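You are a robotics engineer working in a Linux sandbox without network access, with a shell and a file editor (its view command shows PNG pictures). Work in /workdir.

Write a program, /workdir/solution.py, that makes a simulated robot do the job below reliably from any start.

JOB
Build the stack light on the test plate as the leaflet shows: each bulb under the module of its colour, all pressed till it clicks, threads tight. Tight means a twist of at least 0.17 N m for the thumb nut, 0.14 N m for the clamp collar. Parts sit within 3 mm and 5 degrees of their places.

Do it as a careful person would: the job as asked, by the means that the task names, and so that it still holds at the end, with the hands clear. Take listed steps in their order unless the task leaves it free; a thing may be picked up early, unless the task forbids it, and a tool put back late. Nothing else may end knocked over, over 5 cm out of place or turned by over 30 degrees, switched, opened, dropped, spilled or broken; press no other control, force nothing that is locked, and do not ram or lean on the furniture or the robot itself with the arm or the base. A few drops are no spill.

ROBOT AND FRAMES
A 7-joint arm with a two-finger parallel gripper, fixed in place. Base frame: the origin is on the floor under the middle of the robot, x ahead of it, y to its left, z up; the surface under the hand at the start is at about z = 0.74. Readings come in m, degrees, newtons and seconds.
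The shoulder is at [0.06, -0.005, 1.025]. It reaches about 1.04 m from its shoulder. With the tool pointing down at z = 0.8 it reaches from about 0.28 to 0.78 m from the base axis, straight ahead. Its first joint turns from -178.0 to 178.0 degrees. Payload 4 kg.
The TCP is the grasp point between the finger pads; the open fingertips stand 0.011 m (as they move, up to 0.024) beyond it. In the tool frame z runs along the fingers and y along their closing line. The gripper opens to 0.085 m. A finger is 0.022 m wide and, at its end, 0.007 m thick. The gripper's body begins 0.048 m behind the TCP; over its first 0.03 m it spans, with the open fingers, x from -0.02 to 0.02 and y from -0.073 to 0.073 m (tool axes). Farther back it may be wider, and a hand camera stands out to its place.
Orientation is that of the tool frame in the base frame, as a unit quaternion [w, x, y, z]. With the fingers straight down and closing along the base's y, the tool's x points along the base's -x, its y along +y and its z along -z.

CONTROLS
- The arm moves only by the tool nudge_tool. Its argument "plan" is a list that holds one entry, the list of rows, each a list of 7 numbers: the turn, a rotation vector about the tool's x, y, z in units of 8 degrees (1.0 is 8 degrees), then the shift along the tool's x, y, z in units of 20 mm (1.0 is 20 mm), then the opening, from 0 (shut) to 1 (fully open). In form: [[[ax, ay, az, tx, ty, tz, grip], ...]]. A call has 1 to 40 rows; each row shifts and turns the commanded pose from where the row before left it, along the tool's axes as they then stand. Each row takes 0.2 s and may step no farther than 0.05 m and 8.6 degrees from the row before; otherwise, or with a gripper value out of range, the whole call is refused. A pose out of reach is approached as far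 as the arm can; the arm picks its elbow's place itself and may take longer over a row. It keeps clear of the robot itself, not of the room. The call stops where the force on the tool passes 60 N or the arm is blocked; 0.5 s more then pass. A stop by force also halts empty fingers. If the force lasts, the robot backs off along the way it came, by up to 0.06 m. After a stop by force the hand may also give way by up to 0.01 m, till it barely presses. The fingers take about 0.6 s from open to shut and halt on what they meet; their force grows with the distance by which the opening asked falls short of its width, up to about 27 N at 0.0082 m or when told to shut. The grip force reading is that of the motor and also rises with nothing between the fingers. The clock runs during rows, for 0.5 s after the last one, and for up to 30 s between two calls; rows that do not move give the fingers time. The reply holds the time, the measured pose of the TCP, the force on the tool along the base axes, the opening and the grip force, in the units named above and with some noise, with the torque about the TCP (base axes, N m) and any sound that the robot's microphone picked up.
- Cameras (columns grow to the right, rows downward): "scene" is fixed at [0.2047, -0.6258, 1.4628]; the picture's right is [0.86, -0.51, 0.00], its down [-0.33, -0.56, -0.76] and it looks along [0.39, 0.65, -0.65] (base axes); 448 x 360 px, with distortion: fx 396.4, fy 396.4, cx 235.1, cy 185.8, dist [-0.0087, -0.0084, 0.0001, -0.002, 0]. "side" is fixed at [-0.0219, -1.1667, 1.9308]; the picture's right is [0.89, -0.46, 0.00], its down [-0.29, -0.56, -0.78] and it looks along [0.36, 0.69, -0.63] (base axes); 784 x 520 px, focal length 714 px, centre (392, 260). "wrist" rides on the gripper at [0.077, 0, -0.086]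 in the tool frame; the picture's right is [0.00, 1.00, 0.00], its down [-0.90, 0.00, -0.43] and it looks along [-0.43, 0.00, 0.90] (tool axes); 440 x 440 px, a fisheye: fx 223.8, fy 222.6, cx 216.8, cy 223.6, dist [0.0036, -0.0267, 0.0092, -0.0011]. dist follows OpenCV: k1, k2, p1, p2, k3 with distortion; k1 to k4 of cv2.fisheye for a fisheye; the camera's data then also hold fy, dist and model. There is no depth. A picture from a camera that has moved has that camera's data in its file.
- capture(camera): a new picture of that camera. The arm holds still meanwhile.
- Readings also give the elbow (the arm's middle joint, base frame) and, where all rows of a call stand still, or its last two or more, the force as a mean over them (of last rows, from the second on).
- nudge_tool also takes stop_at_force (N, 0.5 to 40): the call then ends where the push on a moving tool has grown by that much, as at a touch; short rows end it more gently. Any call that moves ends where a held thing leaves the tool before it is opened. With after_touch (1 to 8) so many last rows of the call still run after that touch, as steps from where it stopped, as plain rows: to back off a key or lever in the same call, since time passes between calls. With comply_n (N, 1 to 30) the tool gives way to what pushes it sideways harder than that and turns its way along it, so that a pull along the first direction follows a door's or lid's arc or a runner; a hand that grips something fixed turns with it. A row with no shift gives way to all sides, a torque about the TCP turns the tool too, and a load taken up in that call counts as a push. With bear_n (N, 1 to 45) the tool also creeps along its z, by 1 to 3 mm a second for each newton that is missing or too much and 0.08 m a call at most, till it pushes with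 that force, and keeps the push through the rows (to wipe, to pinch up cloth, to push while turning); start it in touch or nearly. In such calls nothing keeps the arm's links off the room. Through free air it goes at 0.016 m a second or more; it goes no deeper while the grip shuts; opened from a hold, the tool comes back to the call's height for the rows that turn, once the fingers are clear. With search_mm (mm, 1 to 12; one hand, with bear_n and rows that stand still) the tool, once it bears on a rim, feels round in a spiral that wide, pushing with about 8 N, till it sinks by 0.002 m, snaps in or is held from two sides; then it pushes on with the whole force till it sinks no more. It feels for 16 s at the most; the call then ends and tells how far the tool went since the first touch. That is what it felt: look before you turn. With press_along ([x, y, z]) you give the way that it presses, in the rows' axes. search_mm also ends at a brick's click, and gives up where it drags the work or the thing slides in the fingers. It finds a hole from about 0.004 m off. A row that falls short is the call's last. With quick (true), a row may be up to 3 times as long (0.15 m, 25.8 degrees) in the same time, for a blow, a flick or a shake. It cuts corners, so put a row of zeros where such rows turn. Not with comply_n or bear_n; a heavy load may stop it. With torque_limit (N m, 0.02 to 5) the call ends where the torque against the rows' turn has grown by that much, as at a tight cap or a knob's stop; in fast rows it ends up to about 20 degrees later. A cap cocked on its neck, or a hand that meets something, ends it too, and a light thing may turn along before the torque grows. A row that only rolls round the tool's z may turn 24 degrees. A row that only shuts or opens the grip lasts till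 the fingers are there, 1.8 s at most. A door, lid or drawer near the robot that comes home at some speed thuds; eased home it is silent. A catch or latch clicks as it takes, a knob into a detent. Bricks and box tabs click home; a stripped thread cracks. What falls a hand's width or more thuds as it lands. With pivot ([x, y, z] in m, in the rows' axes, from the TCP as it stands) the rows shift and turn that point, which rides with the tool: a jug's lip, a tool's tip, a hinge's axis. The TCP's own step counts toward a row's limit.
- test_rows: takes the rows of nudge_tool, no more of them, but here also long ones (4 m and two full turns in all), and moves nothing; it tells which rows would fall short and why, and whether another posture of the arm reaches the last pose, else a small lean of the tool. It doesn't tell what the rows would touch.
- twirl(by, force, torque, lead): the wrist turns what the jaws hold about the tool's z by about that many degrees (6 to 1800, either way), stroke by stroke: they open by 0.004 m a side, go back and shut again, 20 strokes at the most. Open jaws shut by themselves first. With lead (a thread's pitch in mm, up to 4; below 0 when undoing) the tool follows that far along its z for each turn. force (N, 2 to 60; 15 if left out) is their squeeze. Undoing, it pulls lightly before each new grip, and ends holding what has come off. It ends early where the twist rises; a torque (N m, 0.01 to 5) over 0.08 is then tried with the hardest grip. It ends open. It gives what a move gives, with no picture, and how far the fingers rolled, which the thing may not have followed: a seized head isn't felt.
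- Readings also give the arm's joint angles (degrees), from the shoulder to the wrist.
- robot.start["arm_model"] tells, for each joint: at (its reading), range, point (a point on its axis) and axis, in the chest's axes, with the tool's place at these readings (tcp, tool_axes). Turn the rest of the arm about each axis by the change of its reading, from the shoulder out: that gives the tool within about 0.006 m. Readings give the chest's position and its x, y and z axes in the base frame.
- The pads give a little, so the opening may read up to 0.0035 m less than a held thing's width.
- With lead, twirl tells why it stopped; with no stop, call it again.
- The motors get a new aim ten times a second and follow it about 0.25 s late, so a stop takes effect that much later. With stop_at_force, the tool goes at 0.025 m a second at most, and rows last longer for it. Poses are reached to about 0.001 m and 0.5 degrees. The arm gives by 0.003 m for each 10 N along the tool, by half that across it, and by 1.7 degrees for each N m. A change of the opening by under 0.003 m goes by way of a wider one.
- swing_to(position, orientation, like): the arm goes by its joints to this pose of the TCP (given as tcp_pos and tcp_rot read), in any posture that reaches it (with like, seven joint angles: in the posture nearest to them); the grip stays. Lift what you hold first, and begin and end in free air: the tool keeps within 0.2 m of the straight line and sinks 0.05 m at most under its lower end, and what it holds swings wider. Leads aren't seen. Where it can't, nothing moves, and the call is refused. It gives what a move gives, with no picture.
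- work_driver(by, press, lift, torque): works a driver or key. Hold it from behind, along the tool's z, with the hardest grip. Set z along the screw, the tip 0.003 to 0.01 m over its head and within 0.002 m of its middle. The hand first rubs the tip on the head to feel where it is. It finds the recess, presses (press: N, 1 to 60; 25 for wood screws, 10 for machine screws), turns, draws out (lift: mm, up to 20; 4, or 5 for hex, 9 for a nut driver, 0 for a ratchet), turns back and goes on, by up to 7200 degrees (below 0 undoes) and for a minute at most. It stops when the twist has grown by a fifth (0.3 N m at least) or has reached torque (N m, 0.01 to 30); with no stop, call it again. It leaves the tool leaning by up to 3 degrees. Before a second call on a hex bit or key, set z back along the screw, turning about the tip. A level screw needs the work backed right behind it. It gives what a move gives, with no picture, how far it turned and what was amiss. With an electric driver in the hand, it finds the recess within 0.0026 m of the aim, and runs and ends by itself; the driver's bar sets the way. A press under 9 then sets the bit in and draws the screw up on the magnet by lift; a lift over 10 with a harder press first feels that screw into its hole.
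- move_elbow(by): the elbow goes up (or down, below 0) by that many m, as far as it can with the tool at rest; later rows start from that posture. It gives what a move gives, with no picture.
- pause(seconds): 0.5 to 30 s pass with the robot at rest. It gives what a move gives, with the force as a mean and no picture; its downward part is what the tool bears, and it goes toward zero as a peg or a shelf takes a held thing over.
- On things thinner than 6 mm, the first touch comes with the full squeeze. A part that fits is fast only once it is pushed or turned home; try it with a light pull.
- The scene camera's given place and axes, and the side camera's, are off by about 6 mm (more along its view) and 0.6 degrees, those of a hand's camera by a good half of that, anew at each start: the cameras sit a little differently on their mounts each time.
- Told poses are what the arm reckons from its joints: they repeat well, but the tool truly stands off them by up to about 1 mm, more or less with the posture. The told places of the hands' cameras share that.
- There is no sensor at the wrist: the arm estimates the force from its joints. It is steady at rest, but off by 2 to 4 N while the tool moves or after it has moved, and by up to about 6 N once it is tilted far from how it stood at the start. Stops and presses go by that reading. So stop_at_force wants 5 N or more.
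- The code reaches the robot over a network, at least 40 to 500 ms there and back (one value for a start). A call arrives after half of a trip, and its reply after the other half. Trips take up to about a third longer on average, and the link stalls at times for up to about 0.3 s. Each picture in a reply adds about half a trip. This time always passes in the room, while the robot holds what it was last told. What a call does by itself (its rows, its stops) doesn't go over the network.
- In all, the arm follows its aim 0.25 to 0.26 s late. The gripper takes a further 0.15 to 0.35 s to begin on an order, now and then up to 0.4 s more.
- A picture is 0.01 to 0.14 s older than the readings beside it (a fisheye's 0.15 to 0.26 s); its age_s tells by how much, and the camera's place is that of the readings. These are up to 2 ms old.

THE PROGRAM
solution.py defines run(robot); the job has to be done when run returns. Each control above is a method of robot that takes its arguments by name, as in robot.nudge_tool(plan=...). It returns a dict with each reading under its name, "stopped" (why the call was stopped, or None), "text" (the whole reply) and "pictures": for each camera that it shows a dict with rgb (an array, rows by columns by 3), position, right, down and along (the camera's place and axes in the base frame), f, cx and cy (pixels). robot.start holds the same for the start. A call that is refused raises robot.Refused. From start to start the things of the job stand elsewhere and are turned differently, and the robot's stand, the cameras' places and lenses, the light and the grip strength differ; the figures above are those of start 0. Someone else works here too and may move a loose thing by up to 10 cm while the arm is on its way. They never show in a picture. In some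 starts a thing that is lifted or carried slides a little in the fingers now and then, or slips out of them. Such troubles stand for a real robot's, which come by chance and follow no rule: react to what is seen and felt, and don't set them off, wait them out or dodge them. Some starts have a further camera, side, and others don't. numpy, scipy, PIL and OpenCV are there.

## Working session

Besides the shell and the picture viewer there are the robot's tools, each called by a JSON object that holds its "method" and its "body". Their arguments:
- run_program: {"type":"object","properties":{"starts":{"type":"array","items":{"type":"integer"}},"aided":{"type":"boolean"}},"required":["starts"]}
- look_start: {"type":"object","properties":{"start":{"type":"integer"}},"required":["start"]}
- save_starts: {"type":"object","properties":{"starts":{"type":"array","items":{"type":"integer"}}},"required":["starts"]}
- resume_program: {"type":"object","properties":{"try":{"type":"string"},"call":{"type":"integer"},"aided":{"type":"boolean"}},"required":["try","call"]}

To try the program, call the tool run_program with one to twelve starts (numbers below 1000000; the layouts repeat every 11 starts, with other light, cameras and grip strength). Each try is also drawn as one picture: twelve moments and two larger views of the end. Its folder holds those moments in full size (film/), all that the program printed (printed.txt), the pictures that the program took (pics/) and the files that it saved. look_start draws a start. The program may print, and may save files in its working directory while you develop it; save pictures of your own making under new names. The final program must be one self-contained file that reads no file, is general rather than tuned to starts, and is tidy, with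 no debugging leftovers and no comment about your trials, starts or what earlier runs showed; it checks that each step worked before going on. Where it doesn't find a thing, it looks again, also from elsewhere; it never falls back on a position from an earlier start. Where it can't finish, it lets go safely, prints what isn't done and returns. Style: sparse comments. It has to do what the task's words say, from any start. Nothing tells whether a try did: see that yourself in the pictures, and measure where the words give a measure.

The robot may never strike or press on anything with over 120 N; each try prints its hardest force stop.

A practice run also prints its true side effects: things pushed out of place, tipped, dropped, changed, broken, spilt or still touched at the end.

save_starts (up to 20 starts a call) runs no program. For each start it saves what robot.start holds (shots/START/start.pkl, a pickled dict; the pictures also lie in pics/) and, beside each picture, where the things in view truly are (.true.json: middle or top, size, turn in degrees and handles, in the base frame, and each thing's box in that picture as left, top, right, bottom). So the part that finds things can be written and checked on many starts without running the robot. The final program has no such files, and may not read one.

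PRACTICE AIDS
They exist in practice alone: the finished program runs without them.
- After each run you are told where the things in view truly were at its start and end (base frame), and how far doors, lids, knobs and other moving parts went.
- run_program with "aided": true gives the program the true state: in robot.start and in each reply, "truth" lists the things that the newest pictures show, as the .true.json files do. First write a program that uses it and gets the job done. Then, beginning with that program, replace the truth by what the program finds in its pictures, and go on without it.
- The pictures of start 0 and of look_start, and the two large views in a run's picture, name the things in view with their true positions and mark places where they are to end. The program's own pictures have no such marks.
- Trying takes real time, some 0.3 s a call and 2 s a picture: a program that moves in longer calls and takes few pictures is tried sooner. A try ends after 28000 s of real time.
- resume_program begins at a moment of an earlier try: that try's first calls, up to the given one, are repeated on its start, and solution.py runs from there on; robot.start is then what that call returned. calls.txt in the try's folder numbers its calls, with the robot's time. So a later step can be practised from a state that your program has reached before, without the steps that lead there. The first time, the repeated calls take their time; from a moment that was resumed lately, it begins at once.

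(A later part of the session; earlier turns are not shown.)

```bash
cd /workdir && cat src/a_shapes.py
```

```text
"""Builds the stack light on the test plate, guided by the wrist camera."""
import copy
import heapq
import itertools
import math
from collections import namedtuple
from functools import lru_cache

import cv2
import numpy as np
from scipy.optimize import least_squares
from scipy.spatial.transform import Rotation

MM = 0.001
TABLE = 0.74
UP = np.array([0.0, 0.0, 1.0])
COLOURS = ('blue', 'green', 'amber', 'red')


# ---------------------------------------------------------------- geometry

def unit(v):
    return v / (np.linalg.norm(v, axis=-1, keepdims=True) + 1e-12)


def wrap(degrees):
    return (degrees + 180) % 360 - 180


def spin(axis, degrees):
    return Rotation.from_rotvec(np.radians(degrees) * np.asarray(axis, float)).as_matrix()


def rot_y(degrees):
    return spin([0, 1, 0], degrees)


def rot_z(degrees):
    return spin(UP, degrees)


def heading(v):
    return math.degrees(math.atan2(v[1], v[0]))


def angle(a, b):
    return math.degrees(math.acos(np.clip(a @ b, -1, 1)))


def grid(*axes):
    return np.stack(np.meshgrid(*axes, indexing='ij'), -1).reshape(-1, len(axes))


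def ring(angles):
    return np.stack([np.cos(angles), np.sin(angles), 0 * angles], -1)


def flat_disc(radius, step):
    ticks = np.arange(-int(radius / step), int(radius / step) + 1) * step
    points = grid(ticks, ticks, [0.0])
    return points[np.linalg.norm(points, axis=1) <= radius]


class Pose(namedtuple('Pose', 'p R')):
    def __call__(self, points):
        return np.asarray(points) @ self.R.T + self.p

    def __matmul__(self, other):
        return Pose(self(other.p), self.R @ other.R)

    def local(self, points):
        return (np.asarray(points) - self.p) @ self.R

    def inverse(self):
        return Pose(-self.p @ self.R, self.R.T)

    def shifted(self, by):
        return Pose(self.p + by, self.R)

    def raised(self, by):
        return self.shifted(UP * by)

    @property
    def axis(self):
        return self.R[:, 2]


def standing(xy, height=0.0, yaw=0.0):
    return Pose(np.array([xy[0], xy[1], TABLE + height]), rot_z(yaw))


# ---------------------------------------------------------------- shapes

# How well each kind of surface agrees with each label that a pixel can get.
UNSEEN, BARE, SHADE, DARK, MID, LIGHT, BLUE, GREEN, AMBER, RED = range(10)
AGREEMENT = {
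    'black': [0, -1.5, -0.5, 1.0, 0.8, -0.2, -0.7, -0.7, -0.7, -0.7],
    'grey': [0, -1.5, -0.3, 0.2, 1.0, 1.0, -0.7, -0.7, -0.7, -0.7],
    'dull': [0, -1.0, 0.5, 0.8, 0.6, 0.0, -0.7, -0.7, -0.7, -0.7],
    'pale': [0, -0.2, 0.5, -0.3, 0.6, 1.0, -0.7, -0.7, -0.7, -0.7],
    'metal': [0, -0.6, 0.5, 0.3, 1.0, 1.0, -0.7, -0.7, -0.7, -0.7],
    'mirror': [0, -0.1, 0.2, 0.0, 0.2, 0.2, -0.7, -0.7, -0.7, -0.7],
    'inside': [0, -1.0, 0.3, 0.5, 0.5, 0.2, 0.5, 0.5, 0.5, 0.5],
    'hole': [0, -0.5, 0.6, 1.5, 0.4, -0.2, -0.7, -0.7, -0.7, -0.7],
    'blue': [0, -1.5, -0.8, -0.5, -0.4, -0.2, 2.0, -1.0, -1.0, -1.0],
    'green': [0, -1.5, -0.8, -0.5, -0.4, -0.2, -1.0, 2.0, -1.0, -1.0],
    'amber': [0, -1.2, -0.6, -0.5, -0.4, -0.2, -1.0, -1.0, 2.0, -1.0],
    'red': [0, -1.5, -0.8, -0.5, -0.4, -0.2, -1.0, -1.0, -1.0, 2.0],
}
FACES = list(AGREEMENT)
AGREE = np.array(list(AGREEMENT.values()), np.float32)


class Round:
    """A solid of revolution about z. The profile runs (r, z, surface up to there) in mm,
    from the middle of the underside outwards, up and back in."""

    def __init__(self, profile, at=(0, 0), soft=()):
        self.at = np.array([*at, 0]) * MM
        self.corners = np.array([row[:2] for row in profile], float) * MM
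        self.faces = [FACES.index(row[2]) for row in profile[1:]]
        self.rims = [c for i, c in enumerate(self.corners) if c[0] > 0 and i not in soft]
        self.radius, self.top = self.corners.max(0)
        self.bottom = self.corners[:, 1].min()
        self.walls = [(a, b) for a, b in zip(self.corners, self.corners[1:]) if b[1] > a[1]]

    def inside(self, points, skin):
        q = points - self.at
        r, z = np.hypot(q[..., 0], q[..., 1]), q[..., 2]
        reach = np.interp(z, [c[1] for w in self.walls for c in w], [c[0] for w in self.walls for c in w])
        return (r < reach - skin) & (z > self.bottom + skin) & (z < self.top - skin)

    def distance(self, points):
        q = points - self.at
        out = np.hypot(q[..., 0], q[..., 1]) - self.radius
        off = np.maximum(q[..., 2] - self.top, self.bottom - q[..., 2])
        return np.hypot(np.maximum(out, 0), np.maximum(off, 0)) + np.minimum(np.maximum(out, off), 0)

    def surface(self, step):
        for a, b, face in zip(self.corners, self.corners[1:], self.faces):
            length = np.linalg.norm(b - a)
            slope = (b - a) / length
            bands = math.ceil(length / step)
            for i in range(bands):
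                r, z = a + (b - a) * (i + 0.5) / bands
                n = max(4, round(2 * math.pi * r / step))
                out = ring((np.arange(n) + i / 2) * 2 * math.pi / n)
                yield (self.at + out * r + UP * z, out * slope[1] - UP * slope[0],
                       np.full(n, 2 * math.pi * r * length / bands / n), np.full(n, face))

    def lines(self, eye):
        eye = eye - self.at
        toward, away = math.atan2(eye[1], eye[0]), math.hypot(eye[0], eye[1]) + 1e-9
        for r, z in self.rims:
            turn = toward + np.linspace(0, 2 * math.pi, 2 * round(6 + r / MM), endpoint=False)
            yield self.at + ring(turn) * r + UP * z, ring(turn + math.pi / 2)
        for a, b in self.walls:
            cosine = (a[0] + (b[0] - a[0]) / (b[1] - a[1]) * (eye[2] - a[1])) / away
            if abs(cosine) < 0.9 and b[1] - a[1] > 5 * MM:
                along = a + (b - a) * np.linspace(0.15, 0.85, round((b[1] - a[1]) / (3 * MM)))[:, None]
                for out in ring(toward + math.acos(cosine) * np.array([1, -1])):
                    way = unit(out * (b[0] - a[0]) + UP * (b[1] - a[1]))
                    yield self.at + along[:, :1] * out + along[:, 1:] * UP, np.tile(way, (len(along), 1))

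    def hull(self):
        out = ring(np.linspace(0, 2 * math.pi, 20, endpoint=False))
        return np.vstack([self.at + out * r + UP * z for r, z in self.corners if r > 0])


class Block:
    """A box standing on z = 0; sizes in mm."""

    def __init__(self, length, width, height, face):
        self.half = np.array([length, width, height]) * MM / 2
        self.middle = UP * self.half[2]
        self.face = FACES.index(face)
        self.radius, self.top = math.hypot(*self.half[:2]), height * MM

    def inside(self, points, skin):
        return (np.abs(points - self.middle) < self.half - skin).all(-1)

    def distance(self, points):
        out = np.abs(points - self.middle) - self.half
        return np.linalg.norm(np.maximum(out, 0), axis=-1) + np.minimum(out.max(-1), 0)

    def surface(self, step):
        counts = np.ceil(2 * self.half / step).astype(int)
        ticks = [((np.arange(n) + 0.5) / n * 2 - 1) * h for n, h in zip(counts, self.half)]
        for k in range(3):
            for side in (-1, 1):
                points = grid(*[[side * self.half[k]] if j == k else ticks[j] for j in range(3)])
                area = 4 * self.half.prod() / self.half[k] / len(points)
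                yield (points + self.middle, np.tile(np.eye(3)[k] * side, (len(points), 1)),
                       np.full(len(points), area), np.full(len(points), self.face))

    def lines(self, eye):
        for k in range(2):
            ticks = np.linspace(-0.92, 0.92, round(self.half[k] / (3 * MM))) * self.half[k]
            sides = [-self.half[1 - k], self.half[1 - k]]
            points = grid(*([ticks, sides] if k == 0 else [sides, ticks]), [0, self.top])
            yield points, np.tile(np.eye(3)[k], (len(points), 1))

    def hull(self):
        return grid(*[[-h, h] for h in self.half]) + self.middle


class Shape:
    """Solids, marks that are only seen, and spots with screws or holes; the origin is the middle of the underside."""

    def __init__(self, *solids, marks=(), clutter=()):
        self.solids, self.marks, self.clutter = solids, tuple(marks), clutter
        self.radius = max(s.radius for s in solids)
        self.height = max(s.top for s in solids)
        self.round = all(isinstance(s, Round) for s in solids)
        step = np.clip(self.radius / 4, 3 * MM, 8 * MM)
        patches = [patch for s in solids for patch in s.surface(step)]
        self.points, self.normals, self.areas, self.faces = map(np.concatenate, zip(*patches))

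    def distance(self, points):
        return np.min([s.distance(points) for s in self.solids], 0)

    def visible(self, points, eye):
        steps = np.geomspace(0.8 * MM, max(self.height, 2 * self.radius), 24)[:, None, None]
        probes = points + unit(eye - points) * steps
        return ~np.any([s.inside(probes, 0.15 * MM).any(0) for s in self.solids], 0)

    def shown_areas(self, eye):
        """The area (square mm) that each patch of the surface turns to the eye, and which patches are in sight."""
        facing = (unit(eye - self.points) * self.normals).sum(1)
        seen = facing > 0.05
        seen[seen] = self.visible(self.points[seen], eye)
        return self.areas * facing / MM ** 2, seen

    def edges(self, eye):
        points, ways = map(np.vstack, zip(*[line for s in self.solids + self.marks for line in s.lines(eye)]))
        seen = self.visible(points, eye)
        return points[seen], ways[seen]

    def hides(self, points, eye):
        """Which points of another thing lie behind this one."""
        rays, size = unit(eye - points), math.hypot(self.radius, self.height / 2) + MM
        to_middle = UP * self.height / 2 - points
        along = (to_middle * rays).sum(1)
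        hidden = (along > -size) & (np.linalg.norm(to_middle - rays * along[:, None], axis=1) < size)
        if hidden.any():
            steps = np.maximum(along[hidden] + np.linspace(-size, size, 40)[:, None], 2.5 * MM)
            probes = points[hidden] + rays[hidden] * steps[..., None]
            hidden[hidden] = np.any([s.inside(probes, -0.8 * MM).any(0) for s in self.solids], 0)
        return hidden


class Tent:
    """A card folded to a triangle; the origin is the middle of its front edge, and y points to its back."""
    radius, height = 0.37, 0.26

    def __init__(self):
        self.solids = [self]

    def hull(self):
        return np.array([(x, y, z) for x in (-0.212, 0.212) for y, z in ((0, 0), (0.15, self.height), (0.3, 0))])

    def distance(self, points):
        end = np.abs(points[..., 0]) - 0.212
        slope = (np.abs(points[..., 1] - 0.15) - 0.15) * 0.866 + points[..., 2] * 0.5
        return np.hypot(np.maximum(end, 0), np.maximum(slope, 0)) + np.minimum(np.maximum(end, slope), 0)


def spot(radius, height, at):
    return Round([(0, height, 'hole'), (radius, height, 'hole')], at)


def can(*lower):
    return Shape(Round([(0, 0, 'hole'), *lower, (25, 35, 'black'),
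                        (21, 35, 'black'), (21, 41.7, 'black'), (5.6, 41.7, 'black'), (0, 41.7, 'hole')]))


def bulb(colour):
    return Shape(Round([(0, 0, 'metal'), (4.7, 0, 'metal'), (4.7, 9, 'mirror'), (7.4, 9, 'pale'), (7.4, 14, 'pale'),
                        (7.4, 28, colour), (5.8, 30, colour), (0, 30, colour)]))


STUD = 54 * MM
STUD_PROFILE = [(0, 8, 'metal'), (2.5, 8, 'metal'), (2.5, 20.5, 'metal'), (0, 20.5, 'metal')]
PLATE = Shape(Block(169.5, 89.5, 8, 'metal'), *[Round(STUD_PROFILE, (x, 0)) for x in (-54, 54)],
              clutter=[spot(4, 8, at) for at in grid([-74, 74], [-35, 35])])
RACK = Shape(Block(245, 37, 13, 'pale'),
             clutter=[spot(9, 13, (x, 0)) for x in range(-98, 99, 49)] + [spot(7, 13, (x, x / 10)) for x in (-114, 114)])
LEAFLET = Tent()
SHAPES = {
    'foot': Shape(Block(136, 48, 6, 'black'),
                  Round([(0, 6, 'black'), (14, 6, 'black'), (14, 31.5, 'black'), (9.3, 31.5, 'black'), (0, 31.5, 'hole')]),
                  marks=[spot(3.6, 6, (x, 0)) for x in (-54, 54)]),
    'nut': Shape(Round([(0, 0, 'hole'), (3, 0, 'hole'), (7, 0, 'metal'), (7, 4, 'mirror'), (11.7, 4, 'metal'),
                        (11.7, 14, 'mirror'), (2.8, 14, 'metal'), (0, 14, 'hole')])),
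    'pole': Shape(Round([(0, 0, 'hole'), (9, 0, 'metal'), (9, 60, 'mirror'), (7, 60, 'metal'), (7, 73, 'black'),
                         (0, 73, 'black')])),
    'collar': Shape(Round([(0, 0, 'hole'), (14.5, 0, 'hole'), (18.7, 0, 'grey'), (18.7, 15, 'dull'), (9.3, 15, 'grey'),
                           (0, 15, 'hole')])),
    'housing': can((9, 0, 'hole'), (25, 0, 'black'), (25, 15, 'black'), (25, 21, 'pale')),
    'buzzer': Shape(Round([(0, 0, 'pale'), (21.5, 0, 'pale'), (25, 0, 'pale'), (25, 26.7, 'pale'), (21, 26.7, 'pale'),
                           (21, 31.5, 'black'), (0, 31.5, 'black')])),
    'cap': Shape(Round([(0, 0, 'grey'), (21.5, 0, 'grey'), (25, 0, 'grey'), (25, 12.5, 'dull'), (19, 15, 'grey'),
                        (10, 17, 'grey'), (0, 18, 'grey')], soft=(4, 5))),
    **{f'{c} bulb': bulb(c) for c in COLOURS},
    **{f'{c} module': can((21.5, 0, 'inside'), (25, 0, c), (25, 31, c)) for c in COLOURS},
}


# The width to grip; the heights on the part of the fingertips and of the middle of its side; its seat's height
# on the part that carries it; and how far above that seat it meets that part, and where the fit gets close.
Fit = namedtuple('Fit', 'width tip waist rise entry close')
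FITS = {kind: Fit(*np.array(row) * MM) for kind, row in {
    'foot': (28, 11, 19, 8, 12.5, 12.5),
    'nut': (23.4, 4, 9, 19.5, 1, 1),
    'pole': (18, 40, 30, 6, 25.5, 25.5),
    'collar': (37.4, 3, 7.5, 20.5, 52.5, 28.5),
    'housing': (50, 14, 17, 60, 13, 13),
    'bulb': (14.8, 15, 18.5, 33, 8.7, 8.7),
    'module': (50, 14, 17, 36.2, 27, 5.5),
    'buzzer': (50, 8, 13, 36.2, 5.5, 5.5),
    'cap': (50, 3, 6, 26.2, 5.3, 5.3),
}.items()}
Thread = namedtuple('Thread', 'length pitch turns')
THREADS = {'nut': Thread(5.5 * MM, 0.8, 6), 'collar': Thread(4 * MM, 1.0, 3)}

PAD = 0.011


def fingertip(width):
    """How far the fingertips stand beyond the TCP at an opening."""
    return math.sqrt(0.05715 ** 2 - (width / 2 - 0.0049) ** 2) - 0.0325


def finger_pieces(width):
    """Convex pieces of both fingers and their links: half the thickness in x, and the outline in y and z."""
    gap, tip = width / 2, fingertip(width)
    pieces = [
        (PAD, [(gap, tip), (gap + 0.007, tip), (gap + 0.008, tip - 0.038), (gap, tip - 0.038)]),
        (0.012, [(gap + 0.007, tip - 0.008), (gap + 0.016, tip - 0.036), (gap + 0.007, tip - 0.04)]),
        (0.014, [(gap + 0.003, tip - 0.04), (gap + 0.018, tip - 0.035), (gap + 0.032, tip - 0.047),
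                 (gap + 0.034, tip - 0.06), (gap / 2 + 0.052, -0.075), (gap / 2 + 0.046, -0.1), (0.03, -0.1)]),
        (0.02, [(gap + 0.002, tip - 0.04), (gap + 0.013, tip - 0.04), (gap + 0.014, tip - 0.048), (0.02, -0.083),
                (0.006, -0.078)]),
    ]
    return [(half, np.array(outline) * [side, 1]) for side in (-1, 1) for half, outline in pieces]


def finger_hulls(width):
    return [np.array([(x, y, z) for x in (-half, half) for y, z in outline]) for half, outline in finger_pieces(width)]


PALM = np.vstack([grid([-0.02, 0.02], [-0.03, 0.03], [-0.048]), grid([-0.038, 0.038], [-0.04, 0.04], [-0.085])])
BODY = np.array([(0, 0, -0.09, 0.04), (0, 0, -0.12, 0.04), (0, 0, -0.15, 0.04),
                 *[(0, 0, z, 0.047) for z in np.arange(-0.18, -0.32, -0.03)],
                 *[(-0.04, y, z, 0.02) for y in (-0.01, 0.01) for z in (-0.09, -0.115)],
                 (0.079, 0, -0.098, 0.026), (0.055, 0, -0.115, 0.015), *[(0.057, y, -0.15, 0.027) for y in (-0.025, 0, 0.025)]])


@lru_cache(maxsize=None)
def hand_balls(width):
    """Balls (x, y, z, radius) that outline the hand, in the tool frame."""
    points = [(x, *spot) for half, outline in finger_pieces(width) for a, b in zip(outline, np.roll(outline, 1, 0))
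              for spot in np.linspace(a, b, math.ceil(np.linalg.norm(b - a) / 0.008), endpoint=False)
              for x in (-half, 0, half)]
    return np.vstack([np.pad(np.vstack([points, PALM]), ((0, 0), (0, 1))), BODY])


def part_balls(shape, pose):
    points = np.vstack([shape.points[::3]] + [solid.hull()[::1 + shape.round] for solid in shape.solids])
    return np.pad(pose(points), ((0, 0), (0, 1)))
```

```bash
cd /workdir && cat src/b_view.py
```

```text
# ---------------------------------------------------------------- pictures

class View:
    """One wrist picture, with the tool's pose and opening at the time."""

    def __init__(self, picture, tool, width):
        self.focal = np.array([picture['f'], picture['fy']])
        self.centre = np.array([picture['cx'], picture['cy']])
        self.lens = picture['dist']
        axes = np.array([picture['right'], picture['down'], picture['along']], float).T
        self.told = self.eye = Pose(np.array(picture['position'], float), Rotation.from_matrix(axes).as_matrix())
        self.tool, self.width = tool, width
        rgb = picture['rgb'].astype(np.float32) / 255
        self.size = rgb.shape[:2]
        self.image = cv2.GaussianBlur(rgb, (0, 0), 0.6)
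        self.log = np.log(cv2.GaussianBlur(rgb, (0, 0), 0.8) + 0.02)
        self.pixels = grid(np.arange(self.size[0]), np.arange(self.size[1]))[:, ::-1].reshape(*self.size, 2)
        self.adjust(np.zeros(6))
        self.mask_hand()

    def adjust(self, mount):
        self.eye = self.told @ Pose(mount[:3], Rotation.from_rotvec(mount[3:]).as_matrix())

    def mask_hand(self):
        hand = self.cover([self.tool(h) for h in finger_hulls(self.width) + [PALM]], 2)
        inner = np.zeros(self.size, bool)
        inner[3:-3, 3:-3] = True
        self.clear = self.shown = inner & ~hand & (np.linalg.norm(self.pixels - self.centre, axis=-1) < 1.04 * self.focal[0])

    def bend(self, t):
        k, s = self.lens, t * t
        return 1 + s * (k[0] + s * (k[1] + s * (k[2] + s * k[3])))

    def project(self, points):
        q = self.eye.local(points)
        r = np.hypot(q[..., 0], q[..., 1]) + 1e-12
        t = np.minimum(np.arctan2(r, q[..., 2]), 1.5)
        return q[..., :2] * (t * self.bend(t) / r)[..., None] * self.focal + self.centre

    def ground(self):
        """Where each pixel's ray meets the table's plane."""
        x = (self.pixels - self.centre) / self.focal
        t = r = np.linalg.norm(x, axis=-1) + 1e-12
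        for _ in range(5):
            t = r / self.bend(np.minimum(t, 1.5))
        rays = np.dstack([x * (np.sin(t) / r)[..., None], np.cos(t)]) @ self.eye.R.T
        return self.eye.p + rays * ((self.eye.p[2] - TABLE) / np.maximum(-rays[..., 2:], 0.02))

    def at(self, layer, uv):
        column = np.clip(uv[..., 0] + 0.5, 0, self.size[1] - 1).astype(int)
        return layer[np.clip(uv[..., 1] + 0.5, 0, self.size[0] - 1).astype(int), column]

    def cover(self, hulls, grow=0):
        mask = np.zeros(self.size, np.uint8)
        for hull in hulls:
            ends = hull[cv2.convexHull(self.project(hull).astype(np.float32), returnPoints=False)[:, 0]]
            blend = np.linspace(0, 1, 6, endpoint=False)[:, None]
            border = ends[:, None] * (1 - blend) + np.roll(ends, -1, 0)[:, None] * blend
            cv2.fillPoly(mask, [np.round(self.project(border.reshape(-1, 3)) * 8).astype(np.int32)], 1, shift=3)
        return cv2.dilate(mask, np.ones((2 * grow + 1,) * 2, np.uint8)) > 0

    def tint(self):
        return self.log[..., [0, 2]] - self.log[..., 1:2]

    def classify(self, table_tint):
        """Labels the pixels by hue and lightness relative to the table."""
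        tint, light = self.tint() - table_tint, self.log.mean(-1)
        for _ in range(3):
            alike = self.clear & (np.linalg.norm(tint, axis=-1) < 0.06)
            if alike.any():
                tint = tint - np.median(tint[alike], 0)
        weight = alike.astype(np.float32)
        level = np.median(light[alike]) if alike.any() else np.median(light)
        light = light - level
        light -= cv2.GaussianBlur(light * weight, (0, 0), 20) / (cv2.GaussianBlur(weight, (0, 0), 20) + 0.05)
        red, blue = tint[..., 0], tint[..., 1]
        labels = np.select([light < -0.55, light < -0.18], [DARK, MID], LIGHT).astype(np.uint8)
        tan = blue < 0.085
        labels[tan & (light > -0.75)] = SHADE
        labels[tan & (light > -0.25)] = BARE
        vivid = light > -1.5
        labels[vivid & (blue > 0.36) & (red < -0.12)] = BLUE
        labels[vivid & (red < -0.27) & (blue < 0.15)] = GREEN
        labels[vivid & (blue < -0.22) & (red > -0.1)] = AMBER
        labels[vivid & (red > 0.2) & (red > -blue)] = RED
        self.labels = labels * self.clear

    def normals(self, points, ways):
        uv = self.project(points)
        along = unit(self.project(points + ways * 1e-4) - uv)
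        return uv, np.stack([-along[..., 1], along[..., 0]], -1)

    def contrast(self, uv, normal, offsets):
        """The colour step across an edge, at offsets (pixels) along its normal."""
        spots = (uv[:, None] + normal[:, None] * offsets[:, None]).astype(np.float32)
        half = normal[:, None].astype(np.float32) / 2
        ahead, behind = (cv2.remap(self.image, s[..., 0], s[..., 1], cv2.INTER_CUBIC) for s in (spots + half, spots - half))
        return np.linalg.norm(ahead - behind, axis=-1)

    def unhidden(self, points, others):
        seen = np.ones(len(points), bool)
        for shape, pose in others:
            seen &= ~shape.hides(pose.local(points), pose.local(self.eye.p))
        return seen

    def outline(self, shape, pose, others=()):
        """The model's edge points that this picture can show among the other things, in the shape's frame."""
        points, ways = shape.edges(pose.local(self.eye.p))
        seen = self.at(self.clear, self.project(pose(points))) & self.unhidden(pose(points), others)
        return points[seen], ways[seen]

    def without_edges_of(self, things):
        """The same picture, blanked along the edges that the given things account for."""
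        known = np.zeros(self.size, np.uint8)
        for shape, pose in things:
            points, ways = self.outline(shape, pose, [thing for thing in things if thing[1] is not pose])
            reach = ways * (3.5 * MM if not shape.round else 1.6 * MM)
            ends = self.project(pose(np.stack([points - reach, points + reach], 1)))
            cv2.polylines(known, list(np.round(ends * 8).astype(np.int32)), False, 1, 2, shift=3)
            known |= self.cover([pose(patch.hull()) for patch in shape.clutter], 1)
        view = copy.copy(self)
        view.clear = self.clear & (known == 0)
        return view

    def match(self, shape, pose, reach, others=()):
        """Pairs model edge points with the picture's nearest edges."""
        points, ways = self.outline(shape, pose, others)
        if len(points) < 8:
            return None
        uv, normal = self.normals(pose(points), ways @ pose.R.T)
        offsets = np.arange(-reach - 0.25, reach + 0.26, 0.25)
        step = self.contrast(uv, normal, offsets)
        peak = (step[:, 1:-1] >= step[:, :-2]) & (step[:, 1:-1] > step[:, 2:])
        merit = peak * step[:, 1:-1] * np.exp(-(offsets[1:-1] / reach) ** 2)
        best, rows = merit.argmax(1) + 1, np.arange(len(points))
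        before, top, after = step[rows, best - 1], step[rows, best], step[rows, best + 1]
        offset = offsets[best] + 0.125 * (before - after) / np.minimum(before - 2 * top + after, -1e-9)
        weight = np.clip((top - 0.02) / 0.07, 0, 1) * (merit.max(1) > 0)
        return points, uv + normal * np.clip(offset, -reach, reach)[:, None], normal, weight

    def misses(self, pose, match):
        points, found, normal, weight = match
        return ((self.project(pose(points)) - found) * normal).sum(1) * weight

    def edge_scores(self, shape, pose, shifts, others=()):
        """How sharply the picture shows the model's edges, for each shift of the pose."""
        points, ways = self.outline(shape, pose, others)
        if len(points) < 8:
            return np.zeros(len(shifts))
        normal = self.normals(pose(points), ways @ pose.R.T)[1]
        uv = self.project(pose(points) + shifts[:, None]).reshape(-1, 2)
        normal = np.tile(normal, (len(shifts), 1))
        sharp = np.concatenate([self.contrast(uv[i:i + 30000], normal[i:i + 30000], np.zeros(1))[:, 0]
                                for i in range(0, len(uv), 30000)])
        return (np.minimum(sharp / 0.08, 1) * self.at(self.clear, uv)).reshape(len(shifts), -1).mean(1)

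    def colour_scores(self, shape, pose, shifts, others=()):
        """The surface area that agrees with the labels for each shift of the pose, and the most there could be."""
        areas, seen = shape.shown_areas(pose.local(self.eye.p - shifts.mean(0)))
        seen[seen] = self.unhidden(pose(shape.points[seen]), others)
        found = self.at(self.labels, self.project(pose(shape.points[seen]) + shifts[:, None]))
        area, faces = areas[seen], shape.faces[seen]
        return AGREE[faces, found] @ area, ((found > 0) * AGREE[faces].max(1)) @ area

    def full_score(self, shape, pose):
        """The colour score that a thing would get if nothing hid it."""
        areas, seen = shape.shown_areas(pose.local(self.eye.p))
        return AGREE[shape.faces[seen]].max(1) @ areas[seen]


SLIDE = np.eye(6)[:2]
SLIDE_AND_TURN = np.eye(6)[[0, 1, 5]]


def freedom_of(shape, pose):
    return SLIDE if shape.round and abs(pose.axis[2]) > 0.7 else SLIDE_AND_TURN


def moved(pose, twist, about=0.0):
    """Shifts a pose and turns it about the point at a height on its axis."""
    turn = Rotation.from_rotvec(twist[3:]).as_matrix()
    arm = pose.axis * about
    return Pose(pose.p + twist[:3] + arm - turn @ arm, turn @ pose.R)


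def align(views, shape, pose, freedom, others=(), reaches=(3, 2, 1.5), stiffness=0.1):
    """Fits a pose to the edges; also gives the share of the model's edges that lie on the picture's."""
    scale = freedom * np.array([MM] * 3 + [MM / max(shape.radius, shape.height / 2)] * 3)
    start, x, support = pose, np.zeros(len(freedom)), 0.0
    for reach in reaches:
        matches = [(v, m) for v in views if (m := v.match(shape, pose, reach, others))]
        if not matches:
            return pose, 0.0

        def misses(x):
            trial = moved(start, x @ scale, shape.height / 2)
            return np.concatenate([v.misses(trial, m) for v, m in matches] + [x * stiffness])

        x = least_squares(misses, x, loss='cauchy', f_scale=reach / 4, max_nfev=8).x
        pose = moved(start, x @ scale, shape.height / 2)
        weight = np.concatenate([m[3] for _, m in matches])
        support = np.mean(weight * (np.abs(misses(x)[:len(weight)]) < 0.8 * weight))
    return pose, support


def edge_scores(views, shape, pose, shifts, others=()):
    centre = shifts.mean(0)
    return np.mean([view.edge_scores(shape, pose.shifted(centre), shifts - centre, others) for view in views], 0)


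def colour_shares(views, shape, pose, shifts, others=()):
    got, most = np.sum([view.colour_scores(shape, pose, shifts, others) for view in views], 0)
    return got / np.maximum(most, 0.5 * sum(view.full_score(shape, pose.shifted(shifts.mean(0))) for view in views))


def edges_met(views, shape, pose, others):
    """How many of the model's edge points lie on edges of the pictures, and what share of those in sight that is."""
    met, possible = 0.0, 1.0
    for view in views:
        points = pose(shape.edges(pose.local(view.eye.p))[0])
        shown = view.at(view.shown, view.project(points)) & view.unhidden(points, others)
        match = view.match(shape, pose, 1.5, others)
        possible += max(len(match[0]) if match else 0, 0.85 * shown.sum(), 0.3 * len(points))
        if match:
            met += (match[3] * (np.abs(view.misses(pose, match)) < 0.8 * match[3])).sum()
    return met / len(views), met / possible


def refit(views, shape, pose, others, spread):
    """A thing's pose as close pictures show it, within about the spread of the given one, and its support."""
    shifts = flat_disc(spread, 0.0005)
    start = pose.shifted(shifts[edge_scores(views, shape, pose, shifts, others).argmax()])
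    return align(views, shape, start, freedom_of(shape, pose), others, reaches=(2, 1.5))


def calibrate(views, things, mount):
    """Fits the camera's seat on the hand together with the (shape, pose) things that it saw from several sides."""
    x = np.concatenate([mount / MM, np.zeros(3 * len(things))])

    def poses(x):
        return [moved(pose, np.array([dx * MM, dy * MM, 0, 0, 0, turn / 50 * (not shape.round)]))
                for (shape, pose), (dx, dy, turn) in zip(things, x[6:].reshape(-1, 3))]

    def misses(x):
        trial = poses(x)
        for view in views:
            view.adjust(x[:6] * MM)
        return np.concatenate([view.misses(trial[i], m) for view, i, m in matches] + [x * 0.1])

    for view in views:
        view.adjust(mount)
    for reach in (6, 4, 3, 2, 1.5):
        matches = [(view, i, m) for i, pose in enumerate(poses(x)) for view in views
                   if np.linalg.norm(pose.p - view.eye.p) < 0.4 and (m := view.match(things[i][0], pose, reach))]
        x = least_squares(misses, x, loss='cauchy', f_scale=reach / 4, max_nfev=5).x
    return x[:6] * MM, poses(x), np.median(np.abs(misses(x)))
```

```bash
cd /workdir && cat src/c_world.py
```

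```text
# ---------------------------------------------------------------- the bench

class Part:
    def __init__(self, name, host=None, aside=0.0):
        self.name, self.kind, self.shape = name, name.split()[-1], SHAPES[name]
        self.fit, self.thread = FITS[self.kind], THREADS.get(self.kind)
        self.clicks = not self.thread and name != 'foot'
        self.host, self.aside = host, aside
        self.pose = self.last_seen = self.lead = None
        self.state, self.sweeps, self.followed = 'loose', 0, []
        self.slides = self.mistaken = self.turns = 0

    @property
    def middle(self):
        return self.pose(UP * self.shape.height / 2)

    def lose(self, near):
        self.pose, self.state, self.sweeps, self.followed = None, 'loose', 0, []
        self.last_seen = self.lead = near


def hulls(shape, pose):
    return [pose(solid.hull()) for solid in shape.solids]


def flipped(shape, pose):
    return pose @ Pose(UP * shape.height, rot_y(180))


def quarter_turns(pose):
    """0 for a part that stands upright, 1 for one on its side, 2 for one upside down."""
    return round(angle(pose.axis, UP) / 90)


def askew(pose):
    return abs(angle(pose.axis, UP) - 90 * quarter_turns(pose)) > 4


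def stands(shape):
    return [standing((0, 0), yaw=yaw) for yaw in range(0, 1 if shape.round else 180, 10)]


def rests(shape):
    """The ways a part can rest, each with its middle over the origin."""
    if not shape.round:
        return [standing((0, 0), yaw=yaw) for yaw in range(0, 180, 3)]
    count = round(1600 * max(shape.radius, shape.height / 2))
    turns = [rot_z(yaw) @ rot_y(90) for yaw in np.linspace(0, 360, count, endpoint=False)]
    lying = [Pose(UP * (TABLE + shape.radius) - turn[:, 2] * shape.height / 2, turn) for turn in turns]
    return [standing((0, 0)), flipped(shape, standing((0, 0))), *lying]


def in_tiles(cells):
    keys = np.unique(np.floor(cells / 0.036), axis=0, return_inverse=True)[1].ravel()
    return [cells[keys == k] for k in np.unique(keys) if (keys == k).sum() > 2]


def nearest(views, point, count=4):
    near = [view for view in views if view.at(view.shown, view.project(point))]
    return sorted(near, key=lambda view: np.linalg.norm(view.eye.p - point))[:count]


def best_pose(views, shape, poses, shifts):
    """Gives the mean area whose colours agree, its share of what is possible, and the pose."""
    best = (0.0, 0.0, None)
    for pose in poses if views else ():
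        got, most = np.mean([view.colour_scores(shape, pose, shifts) for view in views], 0)
        i = got.argmax()
        if got[i] > best[0]:
            best = (got[i], got[i] / most[i], pose.shifted(shifts[i]))
    return best


class GroundMap:
    """How often each cell just above the table got each label."""
    STEP = 0.004

    def __init__(self, views, height=0.008):
        xs, ys = np.arange(0.1, 1.2, self.STEP), np.arange(-0.8, 0.8, self.STEP)
        self.points = grid(xs, ys, [TABLE + height]).reshape(len(xs), len(ys), 3)
        votes = np.zeros((len(xs), len(ys), 10), np.float32)
        for view in views:
            weight = np.linalg.norm(self.points - view.eye.p, axis=-1, keepdims=True) ** -3
            votes += np.eye(10, dtype=np.float32)[view.at(view.labels, view.project(self.points))] * weight
        self.votes = votes / (votes[..., 1:].sum(-1, keepdims=True) + 1e-6)

    def share(self, *labels):
        return self.votes[..., labels].sum(-1)

    def find(self, inside, around, length, width, open_side=False):
        """The rectangle that is best filled in one map and bordered in another."""
        ticks = np.arange(-int(length / 2 / self.STEP) - 8, int(length / 2 / self.STEP) + 9) * self.STEP
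        cells = grid(ticks, ticks, [0]).reshape(len(ticks), len(ticks), 3)
        best = (-1, None)
        for yaw in range(-180 if open_side else 0, 180, 3):
            local = cells @ rot_z(yaw)
            out = (np.abs(local[..., :2]) - [length / 2, width / 2]).max(-1)
            body = (out < 0).astype(np.float32)
            border = ((out > 0.004) & (out < 0.02) & ((local[..., 1] < width / 2) | (not open_side))).astype(np.float32)
            score = cv2.filter2D(inside, -1, body / body.sum()) * cv2.filter2D(around, -1, border / border.sum())
            if score.max() > best[0]:
                best = (score.max(), standing(self.points.reshape(-1, 3)[score.argmax()], yaw=yaw))
        return best[1] if best[0] > 0.5 else None

    def table(self):
        bare = cv2.morphologyEx((self.share(BARE) > 0.6).astype(np.uint8), cv2.MORPH_OPEN, np.ones((3, 3)))
        _, pieces, stats, _ = cv2.connectedComponentsWithStats(bare)
        cells = self.points[pieces == 1 + stats[1:, cv2.CC_STAT_AREA].argmax()][:, :2]
        (x, y), size, yaw = cv2.minAreaRect(cells.astype(np.float32))
        return standing((x, y), yaw=yaw), np.array(size) / 2


class Bench:
    """What is known of the table, the fixtures and the parts."""

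    def __init__(self):
        foot = Part('foot')
        pole = Part('pole', foot)
        self.parts = [foot, Part('nut', aside=-STUD), Part('nut', aside=STUD), pole, Part('collar', pole), Part('housing', pole)]
        for colour in COLOURS:
            self.parts += [Part(f'{colour} {kind}', self.parts[-1]) for kind in ('bulb', 'module')]
        for name in ('buzzer', 'cap'):
            self.parts.append(Part(name, self.parts[-1]))
        self.plate = self.rack = self.leaflet = self.table = self.tint = None
        self.mount = np.zeros(6)

    def prepare(self, view):
        view.adjust(self.mount)
        view.mask_hand()
        if self.tint is None:
            below = np.linalg.norm(view.ground()[..., :2] - view.eye.p[:2], axis=-1) < 0.25
            self.tint = np.median(view.tint()[below & view.clear], 0)
        view.classify(self.tint)
        return view

    def find_plate(self, views):
        ground = GroundMap(views)
        self.plate = ground.find(ground.share(DARK, MID, LIGHT), ground.share(BARE, SHADE), 0.17, 0.09)
        return self.plate is not None

    def find_fixtures(self, views):
        ground = GroundMap(views)
        light, bare = ground.share(LIGHT), ground.share(BARE, SHADE)
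        self.table = ground.table()
        self.rack = ground.find(light, bare, 0.245, 0.037)
        if self.rack is not None:
            self.rack = align(views, RACK, self.rack, SLIDE_AND_TURN, reaches=(4, 3, 2))[0]
        inner = self.inset(ground.points) > 0
        strip = ground.find(light * inner, np.where(inner, bare, 1 - light), 0.42, 0.03, open_side=True)
        if strip is not None:
            self.leaflet = Pose(strip([0, -0.023, 0]), strip.R)
        return self.rack is not None

    def fixtures(self):
        return [(s, p) for s, p in ((PLATE, self.plate), (RACK, self.rack), (LEAFLET, self.leaflet)) if p is not None]

    def things(self, without=()):
        return self.fixtures() + [(p.shape, p.pose) for p in self.parts
                                  if p.pose is not None and p.state != 'held' and p not in without]

    def inset(self, points):
        """How far points lie inside the table's edge."""
        pose, half = self.table
        return (half - np.abs(pose.local(points)[..., :2])).min(-1)

    def unexplained(self, view):
        """The picture with its labels blanked where known things account for them."""
        labels, ground = view.labels.copy(), view.ground()
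        labels[(self.inset(ground) < 0.004) & (labels >= SHADE) & np.isin(labels, (BLUE, AMBER, RED), invert=True)] = 0
        labels[self.inset(ground) < -0.06] = UNSEEN
        for shape, pose in self.things():
            cover = view.cover(hulls(shape, pose), 4 if shape is LEAFLET else 1)
            labels[cover & (labels < BLUE if shape in (PLATE, RACK) else True)] = UNSEEN
        view = copy.copy(view)
        view.labels = labels
        return view

    def seat(self, part):
        base = self.plate if part.host is None else part.host.pose
        return Pose(base([part.aside, 0, part.fit.rise]), base.R)

    def is_due(self, part):
        return part.host is None or part.host.state == 'seated'

    def over_seat(self, part):
        """Whether a part that fell or was left there stands upright on its seat or just above."""
        seat = self.seat(part)
        return (np.linalg.norm((part.pose.p - seat.p)[:2]) < 0.003 and angle(part.pose.axis, UP) < 4
                and (part.shape.round or abs(part.pose.R[:, 0] @ seat.R[:, 1]) < 0.04))

    def lost_at_seat(self, part):
        return (part.pose is None and part.last_seen is not None and self.is_due(part)
                and np.linalg.norm((part.last_seen - self.seat(part).p)[:2]) < 0.05)

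    def loose(self):
        return [p for p in self.parts if p.state == 'loose' and p.pose is not None]

    def room(self, tools, balls, without=(), most=0.03):
        """The least gap from the balls and the forearm, at any of the poses, to the things or the wall behind the table."""
        points = np.vstack([np.vstack([tool(balls[:, :3]), np.linspace(*forearm(tool), 9)]) for tool in tools])
        radii = np.tile(np.append(balls[:, 3], [0.055] * 9), len(tools))
        gaps = [most]
        feared = [(p.shape, self.seat(p).raised(min(p.fit.entry, 0.027))) for p in self.parts if self.lost_at_seat(p)]
        for shape, pose in self.things(without) + feared:
            near = np.linalg.norm(points - pose.p, axis=1) < math.hypot(shape.radius, shape.height) + radii + most
            if near.any():
                gaps.append((shape.distance(pose.local(points[near])) - radii[near]).min() - 0.008 * (shape is LEAFLET))
        if self.table is not None:
            pose, half = self.table
            k = np.abs(pose.R[0, :2]).argmax()
            gaps.append((half[k] - pose.local(points)[:, k] * np.sign(pose.R[0, k]) - radii).min())
        return min(gaps)

    def others(self, part):
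        return [(p.shape, p.pose) for p in self.parts if p.pose is not None and p is not part]

    def agreement(self, view, part):
        """How well a picture agrees with the part's known place; None where it hardly shows that place."""
        shifts = flat_disc(0.002, 0.001)
        got, most = view.colour_scores(part.shape, part.pose, shifts, self.others(part))
        return (got / most).max() if most.min() > 0.5 * view.full_score(part.shape, part.pose) else None

    def verify(self, view, without=None):
        """Forgets the places of loose parts that have gone from where the picture should show them."""
        gone = [p for p in self.loose() if p is not without and np.linalg.norm(p.middle - view.eye.p) < 0.32
                and (quality := self.agreement(view, p)) is not None and quality < 0.15
                and (quality < 0 or refit([view], p.shape, p.pose, self.others(p), 0.002)[1] < 0.4)]
        for part in gone:
            LOG('gone', part.name, part.middle.round(3), round(self.agreement(view, part), 2))
        for part in gone:
            part.lose(part.middle)
        return gone

    def stray_cells(self, views, heights=(0.004, 0.014)):
        """Places on the table where something unexplained stands, in small groups."""
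        pose, half = self.table
        cells = pose(grid(np.arange(-half[0], half[0], 0.003), np.arange(-half[1], half[1], 0.003), [0]))
        cells = cells[np.linalg.norm(cells[:, :2], axis=1) < 1.0]
        stray = np.zeros(len(cells), bool)
        for height in heights:
            full = seen = 0
            for view in views:
                labels, uv = view.labels, view.project(cells + UP * height)
                near = np.linalg.norm(cells - view.eye.p, axis=1) < 0.25 + view.eye.p[2] - TABLE
                full = full + near * view.at(cv2.dilate((labels > SHADE).astype(np.uint8), np.ones((3, 3))), uv)
                seen = seen + near * (view.at(labels, uv) > 0)
            stray |= full > 0.55 * np.maximum(seen, 1)
        return in_tiles(cells[stray] * [1, 1, 0])

    def search_standing(self, views):
        """Explains the things on the table by upright parts, the largest match first."""
        missing = [p for p in self.parts if p.pose is None]
        views = [self.unexplained(view) for view in views]
        tiles = self.stray_cells(views)

        def judge(name, i):
            near, shape = nearest(views, tiles[i].mean(0) + UP * (TABLE + 0.01)), SHAPES[name]
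            return best_pose(near, shape, stands(shape), tiles[i][::1 if shape.round else 2])

        queue = {(name, i): judge(name, i) for name in {p.name for p in missing} for i in range(len(tiles))}
        while queue:
            name, i = key = max(queue, key=lambda k: queue[k][0])
            part, before = next((p for p in missing if p.name == name and p.pose is None), None), queue.pop(key)[0]
            if part is None or before < 60:
                continue
            area, quality, pose = judge(name, i)
            if area < 0.95 * before:
                queue[key] = area, quality, pose
            elif quality > 0.6:
                near = nearest(views, pose.p + UP * 0.01)
                pose, support = align(near, part.shape, pose, freedom_of(part.shape, pose))
                share = area / np.mean([view.full_score(part.shape, pose) for view in near] or [np.inf])
                LOG(name, pose.p.round(4), pose.axis.round(1), round(area), round(share, 2), round(quality, 2), round(support, 2))
                if support > 0.3 and share > 0.25:
                    part.pose = pose
                    for view in views:
                        view.labels[view.cover(hulls(part.shape, pose), 1)] = UNSEEN

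    def search_rack(self, views):
        """Looks for the pole in the rack's end holes."""
        pole = next(p for p in self.parts if p.name == 'pole')
        if pole.pose is not None or self.rack is None:
            return
        for end in (-1, 1):
            hole = standing(self.rack([end * 0.0975, 0, 0]), 0.004)
            near = nearest(views, hole(UP * 0.06))
            _, quality, pose = best_pose(near, pole.shape, [hole], flat_disc(0.005, 0.001))
            if quality > 0.55:
                pose, support = align(near, pole.shape, pose, SLIDE)
                LOG('pole', pose.p.round(4), round(quality, 2), round(support, 2))
                if support > 0.3:
                    pole.pose = pose

    def perches(self, part):
        """Places above the table where a fallen part may rest, in small groups: its seat and the tops of fixed things."""
        fixed = [thing for thing in self.things(self.loose()) if thing[0] is not LEAFLET]
        solids = [(solid, pose) for shape, pose in fixed for solid in shape.solids if solid.radius > 0.01]
        tiles = []
        for solid, pose in solids:
            cells = flat_disc(solid.radius + 0.003, 0.0015) + UP * solid.top
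            cells = pose(cells[solid.distance(cells) < 0.003])
            covered = np.any([other.distance(at.local(cells + UP * 0.003)) < 0.002 for other, at in solids], 0)
            tiles += in_tiles(cells[~covered] - UP * TABLE)
        if self.is_due(part):
            heights = np.arange(-0.006 if part.thread else 0, part.fit.entry + 0.003, 0.001)
            tiles.append(self.seat(part).p + UP * (heights[:, None] - TABLE))
        return tiles

    def table_spots(self, views, part):
        """Places on the table whose colours suit the part best, each with the cells round it."""
        views, found = [self.unexplained(view) for view in views], []
        for tile in self.stray_cells(views, (0.004, 0.014, part.shape.height - 0.006)):
            near = nearest(views, tile.mean(0) + UP * (TABLE + 0.01))
            area, quality, pose = best_pose(near, part.shape, rests(part.shape), tile[::2])
            if area > 30 and quality > 0.2:
                found.append((area * quality, pose(UP * part.shape.height / 2) * [1, 1, 0]))
        return [spot + flat_disc(0.012, 0.0015) for _, spot in sorted(found, key=lambda f: -f[0])[:4]]

    def guesses(self, views, part, tiles):
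        """The likeliest few poses of each attitude."""
        found = []
        for tile in tiles:
            near = nearest(views, tile.mean(0) + UP * (TABLE + 0.01), 3)
            for pose in rests(part.shape) if len(near) > 1 else ():
                scores = edge_scores(near, part.shape, pose, tile) + colour_shares(near, part.shape, pose, tile) / 2
                found.append((scores.max(), pose.shifted(tile[scores.argmax()])))
        poses = [pose for _, pose in sorted(found, key=lambda f: -f[0])]
        return [pose for turns, count in enumerate((4, 12, 4)) for pose in [p for p in poses if quarter_turns(p) == turns][:count]]

    def misfit(self, shape, pose):
        """How deep a part would stick in the table or in the flat things on it, or how far it would float."""
        points = part_balls(shape, pose)[:, :3]
        gaps = [(solid.distance(at.local(points)).min(), isinstance(solid, Block))
                for other, at in self.things() for solid in other.solids] + [(points[:, 2].min() - TABLE, True)]
        return max(min(gap for gap, _ in gaps), -min(gap for gap, flat in gaps if flat))

    def weigh(self, views, part, guess):
        """Fits a guess, level and leaning; gives for each fit its merit, the edge points met, and the pose."""
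        shape, others = part.shape, self.others(part)
        near = nearest(views, guess(UP * shape.height / 2))
        if len(near) < 2:
            return
        level = refit(near, shape, guess, others, 0.002)[0]
        leaning = align(near, shape, level, np.eye(6), others, reaches=(5, 4, 3, 2, 1.5))[0]
        for pose, handicap in ((level, 0), (leaning, 0.08)):
            met, support = edges_met(near, shape, pose, others)
            quality = colour_shares(near, shape, pose, np.zeros((1, 3)), others)[0]
            LOG(part.name, pose(UP * shape.height / 2).round(4), pose.axis.round(2), round(met), round(support, 2), round(quality, 2))
            yield support + quality / 2 - handicap - max(self.misfit(shape, pose) - 0.0015, 0) / 0.012, met, pose

    def best_fit(self, views, part, tiles):
        """Of fits that are nearly as good, takes the one that explains more edges."""
        fits = [fit for guess in self.guesses(views, part, tiles) for fit in self.weigh(views, part, guess)]
        merit, met, pose = max(fits, key=lambda fit: fit[0], default=(0.0, 0.0, None))
        rivals = [fit for fit in fits if fit[0] > merit - 0.25]
        return merit, max(rivals, key=lambda fit: fit[0] + 0.4 * fit[1] / (met + 1))[2] if rivals else None

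    def search_fallen(self, views, part):
        """Looks for a part in any attitude, on the table and on other things.
        What is far off or unclear becomes a lead for a closer look."""
        fresh = [view.without_edges_of([thing for thing in self.things() if thing[0] is not LEAFLET]) for view in views]
        merit, pose = self.best_fit(fresh, part, self.table_spots(views, part))
        if merit < 0.9:
            perched, there = self.best_fit(fresh, part, self.perches(part))
            if perched - 0.15 > merit:
                merit, pose = perched - 0.15, there
        LOG('found', part.name, round(merit, 2), pose and (pose(UP * part.shape.height / 2).round(4), pose.axis.round(2)))
        if merit < 0.45:
            return
        middle = pose(UP * part.shape.height / 2)
        seen_close = sum(np.linalg.norm(view.eye.p - middle) < 0.29 for view in nearest(views, middle)) > 1
        if seen_close and merit > 0.72 + 0.05 * part.mistaken:
            part.pose, part.lead = pose, None
        elif part.lead is None and all(np.linalg.norm((middle - place)[:2]) > 0.04 for place in part.followed):
            part.lead = middle

    def find_missing(self, views):
        self.search_rack(views)
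        for part in sorted((p for p in self.parts if p.pose is None), key=lambda p: -p.shape.areas.sum()):
            self.search_fallen(views, part)
```

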